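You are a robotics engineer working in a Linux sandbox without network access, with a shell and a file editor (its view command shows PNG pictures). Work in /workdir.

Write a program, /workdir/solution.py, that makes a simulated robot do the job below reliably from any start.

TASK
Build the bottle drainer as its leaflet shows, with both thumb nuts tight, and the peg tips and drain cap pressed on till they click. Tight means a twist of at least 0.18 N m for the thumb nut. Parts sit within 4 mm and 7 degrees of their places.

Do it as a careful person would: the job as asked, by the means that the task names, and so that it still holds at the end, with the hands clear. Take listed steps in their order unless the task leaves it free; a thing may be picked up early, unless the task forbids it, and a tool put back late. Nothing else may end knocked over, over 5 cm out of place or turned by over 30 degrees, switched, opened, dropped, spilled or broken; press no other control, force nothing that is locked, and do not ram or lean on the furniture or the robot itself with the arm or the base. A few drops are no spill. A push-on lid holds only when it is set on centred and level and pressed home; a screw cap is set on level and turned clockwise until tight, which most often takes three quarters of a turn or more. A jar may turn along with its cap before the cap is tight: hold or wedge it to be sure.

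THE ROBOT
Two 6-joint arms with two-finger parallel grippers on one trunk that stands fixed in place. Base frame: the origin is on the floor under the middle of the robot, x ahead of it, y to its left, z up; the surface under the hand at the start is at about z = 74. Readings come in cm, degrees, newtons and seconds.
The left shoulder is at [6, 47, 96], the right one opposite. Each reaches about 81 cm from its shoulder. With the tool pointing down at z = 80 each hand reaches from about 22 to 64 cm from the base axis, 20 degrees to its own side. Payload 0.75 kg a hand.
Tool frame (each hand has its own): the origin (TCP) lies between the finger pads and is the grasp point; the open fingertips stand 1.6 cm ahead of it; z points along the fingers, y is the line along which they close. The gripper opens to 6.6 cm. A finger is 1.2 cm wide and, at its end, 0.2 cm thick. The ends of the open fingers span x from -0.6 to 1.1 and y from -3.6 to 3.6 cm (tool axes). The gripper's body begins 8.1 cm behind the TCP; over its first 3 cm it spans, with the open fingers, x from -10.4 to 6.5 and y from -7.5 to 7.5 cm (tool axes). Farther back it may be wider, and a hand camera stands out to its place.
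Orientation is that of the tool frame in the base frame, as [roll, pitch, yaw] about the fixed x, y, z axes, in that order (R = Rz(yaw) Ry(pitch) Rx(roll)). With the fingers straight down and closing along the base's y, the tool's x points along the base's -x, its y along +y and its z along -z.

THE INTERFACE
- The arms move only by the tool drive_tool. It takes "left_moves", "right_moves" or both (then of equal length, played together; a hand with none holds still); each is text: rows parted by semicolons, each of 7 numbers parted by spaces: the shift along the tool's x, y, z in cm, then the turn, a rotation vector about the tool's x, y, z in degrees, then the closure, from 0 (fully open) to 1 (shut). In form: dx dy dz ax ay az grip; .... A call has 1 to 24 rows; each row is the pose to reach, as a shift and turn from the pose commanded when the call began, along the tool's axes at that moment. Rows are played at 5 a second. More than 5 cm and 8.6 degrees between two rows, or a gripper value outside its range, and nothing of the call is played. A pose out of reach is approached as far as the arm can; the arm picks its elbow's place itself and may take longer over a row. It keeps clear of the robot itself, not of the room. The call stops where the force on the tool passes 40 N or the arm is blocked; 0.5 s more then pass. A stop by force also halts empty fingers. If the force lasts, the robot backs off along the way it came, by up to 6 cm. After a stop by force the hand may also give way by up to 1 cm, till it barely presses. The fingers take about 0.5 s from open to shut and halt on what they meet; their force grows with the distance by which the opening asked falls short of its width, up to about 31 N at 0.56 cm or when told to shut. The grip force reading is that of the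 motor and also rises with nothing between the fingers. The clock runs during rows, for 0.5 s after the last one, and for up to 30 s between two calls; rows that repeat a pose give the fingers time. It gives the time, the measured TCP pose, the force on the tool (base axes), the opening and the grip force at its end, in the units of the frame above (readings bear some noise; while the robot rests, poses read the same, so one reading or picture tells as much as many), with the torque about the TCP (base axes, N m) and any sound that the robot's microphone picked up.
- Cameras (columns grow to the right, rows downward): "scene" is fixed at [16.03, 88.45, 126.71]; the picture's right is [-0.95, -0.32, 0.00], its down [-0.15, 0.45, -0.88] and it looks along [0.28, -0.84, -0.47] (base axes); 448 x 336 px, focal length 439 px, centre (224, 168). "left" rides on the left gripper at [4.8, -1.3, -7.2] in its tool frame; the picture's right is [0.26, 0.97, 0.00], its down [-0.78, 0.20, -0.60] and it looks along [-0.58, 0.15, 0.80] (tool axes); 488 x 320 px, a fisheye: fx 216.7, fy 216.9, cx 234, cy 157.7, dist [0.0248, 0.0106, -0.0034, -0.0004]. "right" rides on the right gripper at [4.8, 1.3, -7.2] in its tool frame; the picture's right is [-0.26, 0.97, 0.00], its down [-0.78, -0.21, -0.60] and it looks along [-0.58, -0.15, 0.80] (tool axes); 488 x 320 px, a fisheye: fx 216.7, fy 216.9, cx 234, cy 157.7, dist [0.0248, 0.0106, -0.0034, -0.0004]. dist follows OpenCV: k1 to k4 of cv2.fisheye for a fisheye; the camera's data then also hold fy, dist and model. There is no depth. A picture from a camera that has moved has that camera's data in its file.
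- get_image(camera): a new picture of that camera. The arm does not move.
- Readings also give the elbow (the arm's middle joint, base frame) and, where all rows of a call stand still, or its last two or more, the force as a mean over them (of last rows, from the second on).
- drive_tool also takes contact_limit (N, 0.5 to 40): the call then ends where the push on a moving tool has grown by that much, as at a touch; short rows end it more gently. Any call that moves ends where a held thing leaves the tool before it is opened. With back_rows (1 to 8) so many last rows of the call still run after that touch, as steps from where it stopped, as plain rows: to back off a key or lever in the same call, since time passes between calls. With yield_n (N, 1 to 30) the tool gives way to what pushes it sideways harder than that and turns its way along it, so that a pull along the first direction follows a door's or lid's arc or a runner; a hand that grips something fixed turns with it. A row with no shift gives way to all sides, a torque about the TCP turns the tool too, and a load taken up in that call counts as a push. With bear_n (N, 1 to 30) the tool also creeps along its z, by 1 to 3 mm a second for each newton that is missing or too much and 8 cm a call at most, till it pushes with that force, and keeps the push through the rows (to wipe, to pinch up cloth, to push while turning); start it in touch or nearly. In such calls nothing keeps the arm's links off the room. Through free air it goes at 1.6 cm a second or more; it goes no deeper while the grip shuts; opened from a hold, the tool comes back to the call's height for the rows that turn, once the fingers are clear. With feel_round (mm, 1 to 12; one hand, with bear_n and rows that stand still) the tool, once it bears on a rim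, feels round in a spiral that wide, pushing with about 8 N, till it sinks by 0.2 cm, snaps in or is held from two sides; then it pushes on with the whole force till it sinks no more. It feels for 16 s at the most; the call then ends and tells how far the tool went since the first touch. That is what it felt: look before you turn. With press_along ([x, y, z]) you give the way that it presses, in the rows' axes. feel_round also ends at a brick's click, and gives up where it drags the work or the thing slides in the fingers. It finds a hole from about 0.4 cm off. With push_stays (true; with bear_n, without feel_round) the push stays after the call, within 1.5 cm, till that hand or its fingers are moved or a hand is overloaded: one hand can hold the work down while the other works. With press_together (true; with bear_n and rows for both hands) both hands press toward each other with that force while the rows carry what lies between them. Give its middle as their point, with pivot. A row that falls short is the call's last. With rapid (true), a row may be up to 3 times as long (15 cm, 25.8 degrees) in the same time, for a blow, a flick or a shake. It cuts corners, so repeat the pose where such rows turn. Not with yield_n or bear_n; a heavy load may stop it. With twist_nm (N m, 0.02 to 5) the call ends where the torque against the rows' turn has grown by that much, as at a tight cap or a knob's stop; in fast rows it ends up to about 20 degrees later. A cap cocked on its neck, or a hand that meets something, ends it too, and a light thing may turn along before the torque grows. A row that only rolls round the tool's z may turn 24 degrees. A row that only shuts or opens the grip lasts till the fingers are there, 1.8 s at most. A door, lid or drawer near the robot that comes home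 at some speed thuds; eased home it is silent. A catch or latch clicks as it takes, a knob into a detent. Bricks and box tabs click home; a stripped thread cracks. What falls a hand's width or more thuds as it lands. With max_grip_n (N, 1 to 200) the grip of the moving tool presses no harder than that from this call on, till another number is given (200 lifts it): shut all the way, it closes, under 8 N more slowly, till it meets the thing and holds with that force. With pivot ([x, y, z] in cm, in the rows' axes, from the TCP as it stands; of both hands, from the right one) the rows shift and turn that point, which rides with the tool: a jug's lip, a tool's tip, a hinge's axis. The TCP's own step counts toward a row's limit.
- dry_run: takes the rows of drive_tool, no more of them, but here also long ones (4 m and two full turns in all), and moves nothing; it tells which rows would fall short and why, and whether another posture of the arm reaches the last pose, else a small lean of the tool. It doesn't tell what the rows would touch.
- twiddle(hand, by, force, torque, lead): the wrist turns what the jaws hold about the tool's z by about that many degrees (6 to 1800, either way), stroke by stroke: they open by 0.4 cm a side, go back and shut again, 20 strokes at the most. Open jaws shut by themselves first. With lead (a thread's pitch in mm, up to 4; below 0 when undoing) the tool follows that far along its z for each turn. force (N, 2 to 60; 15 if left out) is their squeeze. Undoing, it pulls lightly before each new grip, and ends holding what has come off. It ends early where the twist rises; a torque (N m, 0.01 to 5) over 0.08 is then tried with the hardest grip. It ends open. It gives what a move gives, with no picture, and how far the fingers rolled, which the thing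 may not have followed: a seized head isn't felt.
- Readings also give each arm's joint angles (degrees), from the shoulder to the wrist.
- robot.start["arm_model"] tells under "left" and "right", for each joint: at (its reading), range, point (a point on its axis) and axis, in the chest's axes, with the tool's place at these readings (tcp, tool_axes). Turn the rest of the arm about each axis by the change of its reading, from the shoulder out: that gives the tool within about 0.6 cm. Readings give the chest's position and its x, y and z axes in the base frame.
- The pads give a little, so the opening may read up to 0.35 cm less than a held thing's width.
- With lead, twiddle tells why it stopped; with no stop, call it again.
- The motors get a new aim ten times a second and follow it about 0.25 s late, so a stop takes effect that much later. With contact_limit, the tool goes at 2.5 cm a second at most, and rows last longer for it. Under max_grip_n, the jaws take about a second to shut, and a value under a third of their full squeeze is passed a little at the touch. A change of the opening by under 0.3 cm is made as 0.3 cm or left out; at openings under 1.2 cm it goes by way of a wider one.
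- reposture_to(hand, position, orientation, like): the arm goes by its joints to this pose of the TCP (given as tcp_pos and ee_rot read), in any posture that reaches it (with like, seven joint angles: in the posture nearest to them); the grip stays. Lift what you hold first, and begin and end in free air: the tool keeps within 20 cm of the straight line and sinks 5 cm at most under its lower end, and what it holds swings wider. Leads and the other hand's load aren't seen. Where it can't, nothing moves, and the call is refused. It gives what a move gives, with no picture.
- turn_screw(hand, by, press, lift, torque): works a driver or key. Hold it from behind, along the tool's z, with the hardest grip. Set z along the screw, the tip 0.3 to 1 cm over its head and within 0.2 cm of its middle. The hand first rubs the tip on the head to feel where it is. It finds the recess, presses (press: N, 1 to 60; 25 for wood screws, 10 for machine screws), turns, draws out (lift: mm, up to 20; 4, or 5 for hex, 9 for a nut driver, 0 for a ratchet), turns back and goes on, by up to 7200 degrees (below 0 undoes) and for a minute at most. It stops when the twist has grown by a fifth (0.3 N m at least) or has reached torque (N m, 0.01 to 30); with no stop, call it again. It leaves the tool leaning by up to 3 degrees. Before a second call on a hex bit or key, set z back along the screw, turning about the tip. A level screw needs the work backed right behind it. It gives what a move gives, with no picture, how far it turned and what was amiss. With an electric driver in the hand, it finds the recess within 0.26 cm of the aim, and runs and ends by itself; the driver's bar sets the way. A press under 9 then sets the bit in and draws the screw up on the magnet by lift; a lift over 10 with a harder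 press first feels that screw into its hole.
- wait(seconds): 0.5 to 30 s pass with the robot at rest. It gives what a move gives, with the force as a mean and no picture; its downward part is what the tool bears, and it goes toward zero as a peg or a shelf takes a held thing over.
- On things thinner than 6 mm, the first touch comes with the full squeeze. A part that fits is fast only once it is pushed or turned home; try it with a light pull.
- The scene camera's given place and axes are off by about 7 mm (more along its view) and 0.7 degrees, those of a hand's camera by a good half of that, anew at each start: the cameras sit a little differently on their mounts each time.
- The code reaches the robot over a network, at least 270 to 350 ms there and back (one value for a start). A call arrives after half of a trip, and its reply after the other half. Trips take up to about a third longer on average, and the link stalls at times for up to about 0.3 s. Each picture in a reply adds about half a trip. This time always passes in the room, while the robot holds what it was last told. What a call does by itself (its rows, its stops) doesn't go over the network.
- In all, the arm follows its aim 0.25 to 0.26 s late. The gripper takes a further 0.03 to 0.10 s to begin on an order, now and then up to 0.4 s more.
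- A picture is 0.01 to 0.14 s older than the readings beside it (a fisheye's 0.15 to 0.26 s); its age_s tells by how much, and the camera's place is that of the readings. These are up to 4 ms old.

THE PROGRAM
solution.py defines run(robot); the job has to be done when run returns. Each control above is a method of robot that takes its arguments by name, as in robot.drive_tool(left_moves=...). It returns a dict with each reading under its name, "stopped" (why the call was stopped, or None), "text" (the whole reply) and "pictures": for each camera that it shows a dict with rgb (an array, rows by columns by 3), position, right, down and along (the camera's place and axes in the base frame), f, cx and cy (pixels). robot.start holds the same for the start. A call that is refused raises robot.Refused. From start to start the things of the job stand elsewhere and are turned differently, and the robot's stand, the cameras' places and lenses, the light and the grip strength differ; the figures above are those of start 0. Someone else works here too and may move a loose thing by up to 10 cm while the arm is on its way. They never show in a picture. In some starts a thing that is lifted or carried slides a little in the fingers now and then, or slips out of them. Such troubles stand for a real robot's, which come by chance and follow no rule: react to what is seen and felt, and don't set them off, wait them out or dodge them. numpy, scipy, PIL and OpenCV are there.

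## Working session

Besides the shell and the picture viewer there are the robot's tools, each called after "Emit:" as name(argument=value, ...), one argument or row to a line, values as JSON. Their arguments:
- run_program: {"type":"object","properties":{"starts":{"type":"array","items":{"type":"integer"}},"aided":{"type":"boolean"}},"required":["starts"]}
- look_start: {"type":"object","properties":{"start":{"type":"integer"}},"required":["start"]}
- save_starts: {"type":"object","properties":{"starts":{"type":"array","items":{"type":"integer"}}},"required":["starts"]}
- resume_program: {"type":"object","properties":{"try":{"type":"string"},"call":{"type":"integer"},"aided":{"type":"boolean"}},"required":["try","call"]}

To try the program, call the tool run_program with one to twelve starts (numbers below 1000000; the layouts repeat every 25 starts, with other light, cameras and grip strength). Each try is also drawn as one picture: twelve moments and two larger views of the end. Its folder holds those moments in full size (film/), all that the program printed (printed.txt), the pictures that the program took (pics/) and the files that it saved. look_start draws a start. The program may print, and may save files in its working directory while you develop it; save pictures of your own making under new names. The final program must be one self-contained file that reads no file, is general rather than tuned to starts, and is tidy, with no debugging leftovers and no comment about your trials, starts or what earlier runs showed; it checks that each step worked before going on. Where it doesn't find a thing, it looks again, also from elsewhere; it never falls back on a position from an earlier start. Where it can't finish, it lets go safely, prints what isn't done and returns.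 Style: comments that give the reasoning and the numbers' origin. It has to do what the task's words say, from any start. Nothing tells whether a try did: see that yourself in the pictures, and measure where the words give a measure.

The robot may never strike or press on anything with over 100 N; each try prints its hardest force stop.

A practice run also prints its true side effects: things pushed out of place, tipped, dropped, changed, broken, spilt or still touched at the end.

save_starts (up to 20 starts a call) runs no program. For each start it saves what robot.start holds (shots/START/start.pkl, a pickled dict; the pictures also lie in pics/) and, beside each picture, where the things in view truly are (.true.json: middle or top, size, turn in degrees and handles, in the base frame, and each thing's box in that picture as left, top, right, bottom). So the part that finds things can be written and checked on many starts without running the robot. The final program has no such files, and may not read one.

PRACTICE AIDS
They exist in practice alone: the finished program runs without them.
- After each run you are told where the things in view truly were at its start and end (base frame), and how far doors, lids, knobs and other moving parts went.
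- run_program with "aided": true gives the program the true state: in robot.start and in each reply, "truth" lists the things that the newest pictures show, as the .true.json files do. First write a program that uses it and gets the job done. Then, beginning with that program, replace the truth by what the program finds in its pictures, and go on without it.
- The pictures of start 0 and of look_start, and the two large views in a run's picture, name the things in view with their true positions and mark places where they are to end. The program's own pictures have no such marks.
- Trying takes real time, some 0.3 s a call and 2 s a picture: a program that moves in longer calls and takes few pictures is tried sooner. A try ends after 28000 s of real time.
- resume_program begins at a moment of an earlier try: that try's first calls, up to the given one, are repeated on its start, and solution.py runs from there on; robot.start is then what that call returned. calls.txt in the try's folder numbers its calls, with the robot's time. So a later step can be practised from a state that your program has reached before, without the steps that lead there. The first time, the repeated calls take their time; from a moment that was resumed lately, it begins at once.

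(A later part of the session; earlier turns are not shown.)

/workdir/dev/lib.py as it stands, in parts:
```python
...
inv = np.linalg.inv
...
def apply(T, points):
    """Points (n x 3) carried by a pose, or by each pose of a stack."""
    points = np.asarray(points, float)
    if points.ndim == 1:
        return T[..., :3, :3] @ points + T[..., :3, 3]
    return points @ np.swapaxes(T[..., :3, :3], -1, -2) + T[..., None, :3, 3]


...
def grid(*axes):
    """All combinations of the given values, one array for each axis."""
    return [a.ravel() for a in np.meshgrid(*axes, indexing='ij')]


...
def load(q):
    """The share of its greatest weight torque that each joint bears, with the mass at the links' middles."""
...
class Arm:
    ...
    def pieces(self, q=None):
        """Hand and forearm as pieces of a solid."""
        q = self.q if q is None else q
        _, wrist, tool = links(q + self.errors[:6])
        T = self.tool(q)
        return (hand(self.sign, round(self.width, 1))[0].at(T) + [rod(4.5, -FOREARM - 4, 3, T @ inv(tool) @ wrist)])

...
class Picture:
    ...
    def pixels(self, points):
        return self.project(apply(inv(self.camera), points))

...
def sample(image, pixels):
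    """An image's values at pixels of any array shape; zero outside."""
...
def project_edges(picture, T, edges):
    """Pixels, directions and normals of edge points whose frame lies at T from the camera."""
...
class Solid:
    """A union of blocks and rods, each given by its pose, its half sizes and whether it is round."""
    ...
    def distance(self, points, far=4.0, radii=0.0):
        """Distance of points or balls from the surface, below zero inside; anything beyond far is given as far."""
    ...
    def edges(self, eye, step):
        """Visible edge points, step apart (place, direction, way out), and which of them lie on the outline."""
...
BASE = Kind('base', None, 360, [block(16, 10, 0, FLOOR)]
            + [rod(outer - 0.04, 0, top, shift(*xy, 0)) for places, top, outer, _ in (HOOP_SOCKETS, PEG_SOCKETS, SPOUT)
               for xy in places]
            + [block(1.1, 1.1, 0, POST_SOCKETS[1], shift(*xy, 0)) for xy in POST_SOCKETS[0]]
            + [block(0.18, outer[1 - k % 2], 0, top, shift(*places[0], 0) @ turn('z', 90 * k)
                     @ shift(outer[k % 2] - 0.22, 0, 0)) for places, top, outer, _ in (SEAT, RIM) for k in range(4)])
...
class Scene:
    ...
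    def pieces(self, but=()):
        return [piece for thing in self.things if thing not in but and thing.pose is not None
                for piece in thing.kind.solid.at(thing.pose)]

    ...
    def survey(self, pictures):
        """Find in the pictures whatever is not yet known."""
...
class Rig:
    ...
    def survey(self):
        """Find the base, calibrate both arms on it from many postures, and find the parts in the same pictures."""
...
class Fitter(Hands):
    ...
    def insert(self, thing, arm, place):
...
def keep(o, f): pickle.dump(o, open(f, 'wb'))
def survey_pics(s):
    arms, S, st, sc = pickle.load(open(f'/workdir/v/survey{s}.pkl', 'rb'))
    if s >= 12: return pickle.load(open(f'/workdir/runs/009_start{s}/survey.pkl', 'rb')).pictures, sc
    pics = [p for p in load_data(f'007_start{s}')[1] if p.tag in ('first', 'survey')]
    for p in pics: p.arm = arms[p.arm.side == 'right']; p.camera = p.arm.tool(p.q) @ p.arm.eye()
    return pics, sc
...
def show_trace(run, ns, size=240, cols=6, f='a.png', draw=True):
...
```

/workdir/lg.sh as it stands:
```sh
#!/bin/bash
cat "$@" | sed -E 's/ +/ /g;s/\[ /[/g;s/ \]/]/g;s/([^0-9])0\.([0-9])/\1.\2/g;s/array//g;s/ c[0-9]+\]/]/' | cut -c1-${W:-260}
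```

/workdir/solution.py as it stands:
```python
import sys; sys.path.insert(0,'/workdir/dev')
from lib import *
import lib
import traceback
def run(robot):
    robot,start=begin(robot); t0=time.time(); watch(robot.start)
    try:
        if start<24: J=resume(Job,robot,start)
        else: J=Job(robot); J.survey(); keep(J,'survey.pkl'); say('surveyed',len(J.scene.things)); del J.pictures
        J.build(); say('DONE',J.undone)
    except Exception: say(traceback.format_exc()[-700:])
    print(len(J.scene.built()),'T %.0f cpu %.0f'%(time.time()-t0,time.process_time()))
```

```bash
cd /workdir && grep TIGHT runs/014_*/out.txt | grep " 1680\| 800\| 980" | cut -c1-60; cat > tb.sh <<'E'
#!/bin/bash
# tb.sh pattern before runs...
p=$1; b=$2; shift 2
for r in "$@"; do grep -B$b "TROUBLE.*\($p\)" $r/out.txt | grep -v '^--' | W=${W:-150} ./lg.sh | sed -E "s/^\[([0-9]+) [0-9]+s\]/${r##*start}@\1/; s/TROUBLE [a-z_]+ /!! /; s/ \['.*//"; done
E
chmod +x tb.sh; ./tb.sh "not where" 1 runs/014_* | grep -v '!!'
```

```text
runs/014_start38/out.txt:[755 1720s c84] TIGHT 1680 [-0.08  
runs/014_start44/out.txt:[566 1173s c51] TIGHT 800 [ 0.06 -0
runs/014_start46/out.txt:[875 1769s c58] TIGHT 980 [-0.01  0
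35@685 #60 take cutlery box base [-100] share .23 off [-.02 -.21 -.02 0. -0. .51]
35@707 #61 take cutlery box base [-100] share .17 off [-.05 .26 -.01 -0. -0. -.85]
35@727 #62 take cutlery box base [-100] share .19 off [-.02 .09 -.01 0. 0. .43]
38@132 #5 take drain cap base [73] share .00 off [0. -0. 0. 0. 0. 0.]
38@546 #38 take thumb nut base [62] share .18 off [0. -.03 0. 0. -0. -0.]
39@96 #2 take peg tip base [52] share .00 off [0. 0. 0. -0. 0. -0.]
40@278 #18 take thumb nut base [-100] share .11 off [.17 .19 0. -0. 0. 0.]
41@83 #1 take cutlery box base [65] share .12 off [-.35 .78 -0. 0. -0. -2.77]
41@124 #4 take cutlery box base [-100] share .17 off [.09 .81 0. 0. 0. .32]
41@144 #5 take cutlery box base [-100] share .11 off [.12 -.4 -0. 0. 0. .07]
41@163 #6 take cutlery box base [-100] share .13 off [.07 -.35 0. -0. 0. .03]
41@216 #10 take drain cap base [50] share .00 off [-0. 0. 0. 0. -0. 0.]
44@594 #47 take divider base [-100] share .18 off [-.1 -.07 -0. -.69 .74 .3]
44@613 #48 take divider base [-100] share .15 off [-0. .05 -0. -.25 .16 -.68]
46@914 #84 take divider base [56] share .21 off [-.01 .06 -.11 -.61 -.53 -.8]
46@1079 #106 take bottle peg base [-100] share .25 off [.07 .02 -0. -.14 .5 -0.]
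```

```bash
cd /workdir && cat > sh.py <<'E'
# sh.py run-prefix start:n,... : close-ups of traces
import sys; sys.path.insert(0,'dev')
from lib import *
show_trace(None,[('%s_start%s'%(sys.argv[1],a.split(':')[0]),int(a.split(':')[1])) for a in sys.argv[2].split(',')],size=int(sys.argv[3]) if len(sys.argv)>3 else 240,cols=int(sys.argv[4]) if len(sys.argv)>4 else 6,draw=len(sys.argv)<6)
E
python sh.py 014 35:60,35:61,38:5,38:38,39:2,40:18,41:1,41:5,41:10,44:47,46:84,46:106
```

```text
(no output)
```

View /workdir/v/a.png

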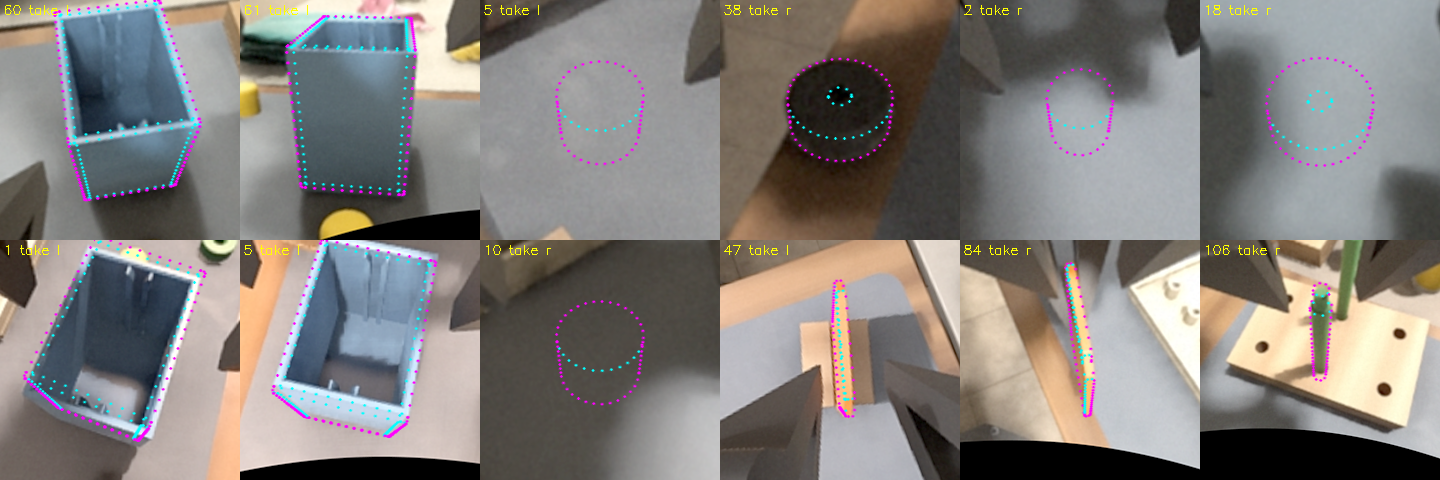

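```bash
cd /workdir && cat > t16.py <<'E'
# colours just inside the fitted outlines, and the mat's tint per camera
import sys,glob; sys.path.insert(0,'dev')
from lib import *
D=[];G={}
for r in sorted(glob.glob('runs/014_*')):
    J=pickle.load(open(r+'/survey.pkl','rb')); s=int(r[-2:])
    x,y=grid(np.arange(-16,17,2.),np.arange(-34,35,2.)); P=apply(J.scene.mat,np.c_[x,y,0*x]); P=P[Solid(J.scene.pieces()).distance(P)>2]
    for side in ('left','right'):
        per=[]
        for p in J.pictures:
            if p.arm.side==side:
                uv=p.pixels(P); c=sample(p.rgb,uv)[sample(p.free,uv)>.99].astype(float); c=c[(c.max(1)<245)&(c.min(1)>25)]
                if len(c)>20: per.append(np.r_[np.median(c/c[:,1:2],0),np.median(c[:,1])])
        G[s,side]=np.median(per,0); print(s,side[0],np.median(per,0)[[0,2,3]],np.std(per,0)[[0,2]].round(3),end=' | ' if side=='left' else '\n')
    for f in glob.glob(r+'/tr/*.pkl'):
        tag,kind,pics,T=pickle.load(open(f,'rb'))
        if kind is BASE or tag=='nut': continue
        for p in pics:
            seen=inv(p.camera)@T; E,o=kind.solid.edges(inv(seen)[:3,3],.4); at,al,n=project_edges(p,seen,E[o]); uv=at-2*n
            c=sample(p.rgb,uv)[sample(p.free,uv)>.99]
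            if len(c)>8: D.append((s,p.arm.side,kind.name,tag,c))
keep((D,G),'v/col.pkl')
E
python t16.py | ./lg.sh
```

```text
35 l [.99 .98 169.5] [0. 0.] | 35 r [.97 1.01 156.] [.01 .01]
36 l [.94 1.07 146.] [0. 0.] | 36 r [.92 1.07 116.] [0. .01]
37 l [.97 1.07 137.] [0. 0.] | 37 r [.93 1.1 121.5] [0. 0.]
38 l [.99 1.01 132.5] [0. 0.] | 38 r [.99 1.03 122.] [.01 .01]
39 l [.98 1.03 157.] [0. 0.] | 39 r [.96 1.04 136.5] [.01 .01]
40 l [1. .97 138.] [0. 0.] | 40 r [.94 1.03 126.] [.01 .01]
41 l [1.12 .95 164.] [0. 0.] | 41 r [1.01 1. 152.] [0. 0.]
42 l [.93 1.05 149.75] [0. 0.] | 42 r [.97 1.03 123.] [0. .01]
43 l [1.1 .96 135.] [0. 0.] | 43 r [.96 1.04 130.] [.01 .01]
44 l [.99 1.06 152.75] [0. .01] | 44 r [.95 1.06 136.25] [0. 0.]
45 l [1.01 1.01 154.25] [0. 0.] | 45 r [1.03 1. 125.] [.01 .01]
46 l [.96 1.03 180.5] [0. 0.] | 46 r [.98 1.03 175.75] [.01 .01]
```

```bash
cd /workdir; ls; wc -l src/*.py dev/dbg.py; cat build.py; cat ed.py
```

```text
build.py
dev
ed.py
lg.sh
mont.py
o0
o1
o2
pics
runs
sh.py
shots
sm.py
solution.py
src
st.py
start0
t1.py
t10.py
t11.py
t12.py
t13.py
t14.py
t15.py
t16.py
t2.py
t3.py
t4.py
t5.py
t6.py
t7.py
t8.py
t9.py
tb.sh
th.py
tt.py
tt2.py
v
    94 src/a_geom.py
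   223 src/b_arm.py
   217 src/c_base.py
   110 src/d_shapes.py
    37 src/e_parts.py
   144 src/f_see.py
   190 src/g_scene.py
   229 src/h_rig.py
   215 src/i_plan.py
   149 src/j_hands.py
   193 src/k_fit.py
   146 src/l_job.py
   134 dev/dbg.py
  2081 total
import glob,sys
src='\n\n'.join(open(f).read() for f in sorted(glob.glob('/workdir/src/*.py')))
open('/workdir/dev/lib.py','w').write("import os\nos.environ['OPENBLAS_NUM_THREADS']='1'\n"+src+'\n\n'+open('/workdir/dev/dbg.py').read())
if len(sys.argv)>1:
    open('/workdir/solution.py','w').write(src if sys.argv[1]=='final' else "import sys; sys.path.insert(0,'/workdir/dev')\nfrom lib import *\nimport lib\n"+open('/workdir/dev/'+sys.argv[1]+'.py').read())
def sub(f, a, b, n=1):
    f='/workdir/'+(f if '/' in f else __import__('glob').glob('/workdir/src/%s_*.py'%f)[0][9:]); s=open(f).read()
    assert s.count(a)>=1 and (n==0 or s.count(a)==n), (f,a,s.count(a)); open(f,'w').write(s.replace(a,b))
def redef(f, name, text):
    """replace a function or method"""
    import ast,glob
    f=glob.glob('/workdir/src/%s_*.py'%f)[0]; s=open(f).read(); L=s.split('\n')
    n,=[n for n in ast.walk(ast.parse(s)) if isinstance(n,(ast.FunctionDef,ast.ClassDef)) and n.name==name]
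    a=min([n.lineno]+[d.lineno for d in n.decorator_list])
    open(f,'w').write('\n'.join(L[:a-1]+(text.strip('\n').split('\n') if text else [])+L[n.end_lineno+(not text):]))
```

```bash
cd /workdir; cat src/a_geom.py src/b_arm.py
```

```text
from collections import namedtuple
from functools import lru_cache, partial
from itertools import product

import cv2
import numpy as np
from scipy import ndimage
from scipy.spatial.transform import Rotation

TABLE = 74.0  # from the robot's description; the calibration makes this plane the table
EX, EY, EZ = np.eye(3)
inv = np.linalg.inv


class Failed(Exception):
    """A step did not work; the caller may try it another way."""


# ---------------------------------------------------------------- geometry
# Lengths are in cm, angles in degrees. A pose is a 4 x 4 matrix; most helpers also take stacks of them.

def norm(v):
    return np.sqrt(np.einsum('...i,...i', v, v))


def unit(v):
    return v / (norm(v)[..., None] + 1e-12)


def wrap(angle, period=360):
    return (angle + period / 2) % period - period / 2


def heading(v):
    return np.degrees(np.arctan2(v[..., 1], v[..., 0]))


def between(a, b):
    return np.degrees(np.arccos(np.clip((unit(a) * unit(b)).sum(-1), -1, 1)))


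def shift(*v):
    """The pose that only shifts, by one vector or by its three components."""
    v = np.asarray(v[0], float) if len(v) == 1 else np.stack(np.broadcast_arrays(*v), -1)
    T = np.tile(np.eye(4), v.shape[:-1] + (1, 1))
    T[..., :3, 3] = v
    return T


def turn(axis, angle):
    """The pose that only turns, about 'x', 'y' or 'z'."""
    i, j = {'x': (1, 2), 'y': (2, 0), 'z': (0, 1)}[axis]
    c, s = np.cos(np.radians(angle)), np.sin(np.radians(angle))
    T = np.tile(np.eye(4), np.shape(angle) + (1, 1))
    T[..., i, i], T[..., i, j], T[..., j, i], T[..., j, j] = c, -s, s, c
    return T


def pose(v):
    """The pose for six numbers: a shift and a rotation vector."""
    v = np.asarray(v, float)
    T = shift(v[..., :3])
    T[..., :3, :3] = Rotation.from_rotvec(np.radians(v[..., 3:]).reshape(-1, 3)).as_matrix().reshape(
        v.shape[:-1] + (3, 3))
    return T


def six(T):
    """The six numbers of a pose."""
    w = Rotation.from_matrix(T[..., :3, :3].reshape(-1, 3, 3)).as_rotvec(degrees=True)
    return np.concatenate([T[..., :3, 3], w.reshape(T.shape[:-2] + (3,))], -1)


def apply(T, points):
    """Points (n x 3) carried by a pose, or by each pose of a stack."""
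    points = np.asarray(points, float)
    if points.ndim == 1:
        return T[..., :3, :3] @ points + T[..., :3, 3]
    return points @ np.swapaxes(T[..., :3, :3], -1, -2) + T[..., None, :3, 3]


def flat(x, y, yaw=0, height=0):
    """An upright pose on or over the table."""
    return shift(x, y, TABLE + height) @ turn('z', yaw)


def attitude(tilt, azimuth, roll):
    """The tool leaning from straight down towards an azimuth; without roll its camera is on the near side."""
    return turn('z', azimuth) @ turn('y', 180 - tilt) @ turn('z', roll)


def grid(*axes):
    """All combinations of the given values, one array for each axis."""
    return [a.ravel() for a in np.meshgrid(*axes, indexing='ij')]
# ---------------------------------------------------------------- the arms
# Link lengths and joint ranges are those of robot.start["arm_model"], the ranges less a margin. The elbow
# keeps away from the stretched arm (11 degrees) and the wrist from the straight one, where it would spin.
UPPER_ARM, FOREARM, HAND_LENGTH = np.array([5.955, 0, 30.0]), 30.0, 19.97
JOINT_LOW, JOINT_HIGH = np.array([-100, -60, 33, -168, 11, -170]), np.array([100, 69, 150, 168, 122, 170])
OPENING = 6.6
# A joint at rest is off its command by a sag, per unit of load(), and by its friction against the way it
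# last went; beyond the motor the link bends a little more. All three were measured on these arms (degrees).
SAG = np.array([0, 1.3, 0.42, 0.3, 0.3, 0])
FRICTION = np.array([0.14, 1.08, 0.38, 0.1, 0.22, 0.2])
FLEX = np.array([0, 0.1, 0.45, 0.2, 0, 0])
STIFFNESS = np.array([370, 370, 370, 300, 300, 100])  # N cm for each degree off the command, from pushes on the table


def links(q):
    """Elbow, wrist and tool poses from the shoulder, for joint angles q."""
    q = np.moveaxis(np.asarray(q, float), -1, 0)
    elbow = turn('z', q[0]) @ turn('y', q[1]) @ shift(UPPER_ARM)
    wrist = elbow @ turn('y', q[2]) @ shift(FOREARM * EZ) @ turn('z', q[3])
    return elbow, wrist, wrist @ turn('y', q[4]) @ turn('z', q[5]) @ shift(HAND_LENGTH * EZ)


def joints(T):
    """Joint angles (elbow up, wrist bent forward) for a tool pose from the shoulder; stretched if too far."""
    w = T[..., :3, 3] - HAND_LENGTH * T[..., :3, 2]
    upper, crook = norm(UPPER_ARM), np.arctan2(UPPER_ARM[0], UPPER_ARM[2])
    bend = np.arccos(np.clip((norm(w) ** 2 - upper ** 2 - FOREARM ** 2) / (2 * upper * FOREARM), -1, 0.975))
    lift = (np.arctan2(norm(w[..., :2]), w[..., 2])
            - np.arctan2(FOREARM * np.sin(bend), upper + FOREARM * np.cos(bend)))
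    W = turn('y', -np.degrees(lift + bend)) @ turn('z', -heading(w)) @ T
    return np.degrees(np.stack([
        np.arctan2(w[..., 1], w[..., 0]), lift - crook, bend + crook, np.arctan2(W[..., 1, 2], W[..., 0, 2]),
        np.arccos(np.clip(W[..., 2, 2], -1, 1)), np.arctan2(W[..., 2, 1], -W[..., 2, 0])], -1))


def load(q):
    """The share of its greatest weight torque that each joint bears, with the mass at the links' middles."""
    elbow, wrist, tool = links(q)
    e, w = elbow[..., :3, 3], wrist[..., :3, 3]
    hand = 8 * tool[..., :3, 2]

    def torque(lever, axis):
        return (np.cross(lever, -EZ) * axis).sum(-1)

    none = np.zeros(e.shape[:-1])
    return np.stack([none, torque(0.87 * e + 1.35 * w + hand, elbow[..., :3, 1]) / 80,
                     torque(1.35 * (w - e) + hand, elbow[..., :3, 1]) / 40,
                     torque(hand, wrist[..., :3, 2]) / 8, torque(hand, wrist[..., :3, 1]) / 8, none], -1)


@lru_cache
def hand(sign, width):
    """The hand's shape and the balls that fill it, as the other hand's camera shows it; the body has 0.6 cm to spare."""
    fingers = [block(half, (outer - inner) / 2, low, high, shift(0, side * (width + inner + outer) / 2, 0))
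               for side in (-1, 1)
               for low, high, half, inner, outer in ((0.6, 1.7, 0.9, 0, 0.55), (-0.7, 0.6, 1.3, 0, 1.2),
                                                     (-2.5, -0.7, 1.9, 0.1, 1.9), (-5, -2.5, 2.8, 0.3, 2.7),
                                                     (-8, -5, 3.1, 0.4, 3.1))]
    solid = Solid(fingers + [block(2.7, 8.6, -11.4, -7.4), block(2.6, 1.6, -10, -6.8, shift(5.1, -1.3 * sign, 0)),
                             block(5.5, 3.5, -15, -9.5, shift(-7.3, 0, 0)), rod(4, -24, -10)])
    return solid, solid.balls(0.25)


class Arm:
    """One arm. Joint angles are the motors'; tool() and solve() turn them into true poses and back."""

    def __init__(self, robot, side):
        self.robot, self.side = robot, side
        self.sign = s = 1 if side == 'left' else -1
        self.shoulder = np.array([6, 47 * s, 96.0])
        self.signs = np.array([-s, 1, 1, -s, 1, -s])  # the left arm reads three joints the other way round
        # The camera's mount as described; errors are six joint offsets, then the mount's and the shoulder's.
        self.mount = shift(4.8, -1.3 * s, -7.2)
        self.mount[:3, :3] = Rotation.from_matrix(
            [[0.256 * s, -0.776, -0.577], [0.967, 0.206 * s, 0.153 * s], [0, -0.597, 0.802]]).as_matrix()
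        self.errors = np.zeros(18)
        self.closure = 0.0
        self.clicks = 0
        self.held = self.grasp = self.leg = None  # the thing in the hand, its pose there, and the plan it was taken by
        self.read(robot.start)
        self.aim = None  # the commanded angles; unknown at the start and after a stop
        self.goal = self.q  # the angles that the command is meant to bring about
        self.way = np.zeros(6)

    def read(self, reply):
        self.reply = reply
        T = shift(np.array(reply[self.side + '_tcp_pos']) - self.shoulder)
        T[:3, :3] = Rotation.from_euler('xyz', reply[self.side + '_ee_rot'], degrees=True).as_matrix()
        self.q = joints(T)  # finer than the joint readings, which are rounded to 0.1 degrees
        self.clicks += any(sound in line for line in reply.get('text', '').split('\n') if line.startswith('heard')
                           for sound in ('snap', 'click'))
        self.width = reply[self.side + '_width']

    def tool(self, q=None, errors=None):
        q = self.q if q is None else q
        e = self.errors if errors is None else errors
        return shift(self.shoulder) @ pose(e[..., 12:]) @ links(q + e[..., :6] + FLEX * load(q))[2]

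    def eye(self, errors=None):
        """The camera's pose in the tool frame."""
        return self.mount @ pose((self.errors if errors is None else errors)[..., 6:12])

    def solve(self, T):
        q = joints(inv(shift(self.shoulder) @ pose(self.errors[12:])) @ T) - self.errors[:6]
        return q - FLEX * load(q)

    @staticmethod
    def slack(q):
        """How far the nearest joint is from the end of its range; below zero the pose is out of reach."""
        return np.minimum(q - JOINT_LOW, JOINT_HIGH - q).min(-1)

    def balls(self, q, width, kind=None, grasp=None):
        """Centres and radii of balls over hand, forearm and a held part, for a stack of angles."""
        elbow, wrist, tool = shift(self.shoulder) @ pose(self.errors[12:]) @ links(q + self.errors[:6] + FLEX * load(q))
        own = hand(self.sign, round(min(width, OPENING), 1))[1]
        centres = [apply(tool, own[:, :3]), np.linspace(elbow[:, :3, 3], wrist[:, :3, 3], 7, axis=1)]
        radii = [own[:, 3], np.full(7, 5.0)]
        if kind is not None:
            centres.append(apply(tool @ grasp, kind.balls[:, :3]))
            radii.append(kind.balls[:, 3])
        return np.concatenate(centres, 1), np.concatenate(radii)

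    def pieces(self, q=None):
        """Hand and forearm as pieces of a solid."""
        q = self.q if q is None else q
        _, wrist, tool = links(q + self.errors[:6])
        T = self.tool(q)
        return (hand(self.sign, round(self.width, 1))[0].at(T) + [rod(4.5, -FOREARM - 4, 3, T @ inv(tool) @ wrist)])

    def reposture(self, q):
        """Command angles outright, which makes the command known again."""
        T = links(q)[2]
        self.read(self.robot.reposture_to(
            hand=self.side, position=(T[:3, 3] + self.shoulder).tolist(),
            orientation=Rotation.from_matrix(T[:3, :3]).as_euler('xyz', degrees=True).tolist(),
            like=np.insert(q * self.signs, 2, 0).tolist()))
        self.aim = q

    def play(self, rows, **options):
        """Play rows of six numbers; tells whether they ran to their end."""
        text = '; '.join(' '.join('%.4f' % x for x in [*row, self.closure]) for row in rows)
        self.read(self.robot.drive_tool(**{self.side + '_moves': text}, **options))
        short = self.reply['stopped'] or 'out of reach' in self.reply['text']
        if short:
            self.aim, self.goal = None, self.q
        return not short

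    def send(self, aims, **options):
        """Play commanded angles as rows, with rows put in between where a step is too long for one."""
        if self.aim is None:
            self.reposture(self.q - SAG * load(self.q))
        rows = [self.aim]
        for aim in aims:
            T = links(np.linspace(rows[-1], aim, 9))[2]
            step = six(inv(T[:-1]) @ T[1:]) * 8
            count = int(max(norm(step[:, :3]).max() / 4.8, norm(step[:, 3:]).max() / 8.3)) + 1
            rows += list(np.linspace(rows[-1], aim, count + 1)[1:])
        for part in np.array_split(rows[1:], (len(rows) - 2) // 24 + 1):
            if not self.play(six(inv(links(self.aim)[2]) @ links(part)[2]), **options):
                return False
            self.aim = part[-1]
        return True

    def lead(self, path):
        """The commands that make the joints follow a path: ahead of it by their sag and friction."""
        aims = []
        for q, sag in zip(path, SAG * load(np.array(path))):
            # A joint's lead swings over within 0.1 degrees of travel, so that a resting joint is left alone.
            self.way = np.clip(self.way + (q - self.goal) / 0.05, -1, 1)
            aims.append(q - sag + FRICTION * self.way)
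            self.goal = q
        return aims

    def follow(self, path, rest=0):
        """Move along joint angles and rest for some rows."""
        if not self.send(self.lead(list(path) + [path[-1]] * rest)):
            raise Failed('the %s arm was stopped: %s' % (self.side, self.reply['stopped'] or 'out of reach'))

    def line(self, goal, step, start=None):
        """Joint angles along the straight line to a tool pose, step cm (or four times as many degrees) apart."""
        start = self.tool(self.goal) if start is None else start
        whole = six(inv(start) @ goal)
        count = int(max(norm(whole[:3]), norm(whole[3:]) / 4) / step) + 1
        return self.solve(start @ pose(np.linspace(0, 1, count + 1)[1:, None] * whole))

    def slide(self, goal, step=1.0, rest=0):
        self.follow(self.line(goal, step), rest)

    def creep(self, goal, step, point=(0, 0, 0)):
        """Slide on in free air, allowing for how far a point of the tool is now off where it should be."""
        miss = apply(self.tool(self.goal), point) - apply(self.tool(), point)
        self.slide(shift(np.clip(miss * (0.6, 0.6, 1), -0.5, 0.5)) @ goal, step, rest=1)  # sideways, part of it is jitter

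    def jaws(self, width, rows=2):
        """Open or shut the fingers where the hand stands, or with no rows as it next moves."""
        self.closure = float(np.clip(1 - width / OPENING, 0, 1))
        if rows:
            self.play(np.zeros((rows, 6)))

    def grip(self, kind, width):
        """Shut the fingers on a thing of known width; the pads make it read about 0.1 cm less."""
        self.jaws(0)
        if abs(self.width - width + 0.1) > 0.3:
            raise Failed('the %s was not gripped' % kind.name)

    def strain(self, point, force):
        """The offsets of the command with which the joints put just this force on a point.

        A command that merely lay deeper would push sideways as hard as down, since the arm is not equally
        stiff in all directions.
        """
        T = self.tool(self.q + np.eye(6) * 0.01) @ inv(self.tool())
        return (apply(T, point) - point) @ force / np.radians(0.01) / STIFFNESS

    def work(self, start, end):
        """The work (N m) of a small move between two sets of angles, against the force and torque now read."""
        a, b = links([start, end])[2]
        force, torque = (self.reply[self.side + name] for name in ('_wrist_force', '_wrist_torque'))
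        return -((b - a)[:3, 3] @ force / 100 + np.radians(six(b @ inv(a))[3:]) @ torque)

    def part(self):
        """The pose of the part in the hand."""
        return self.tool() @ self.grasp
```

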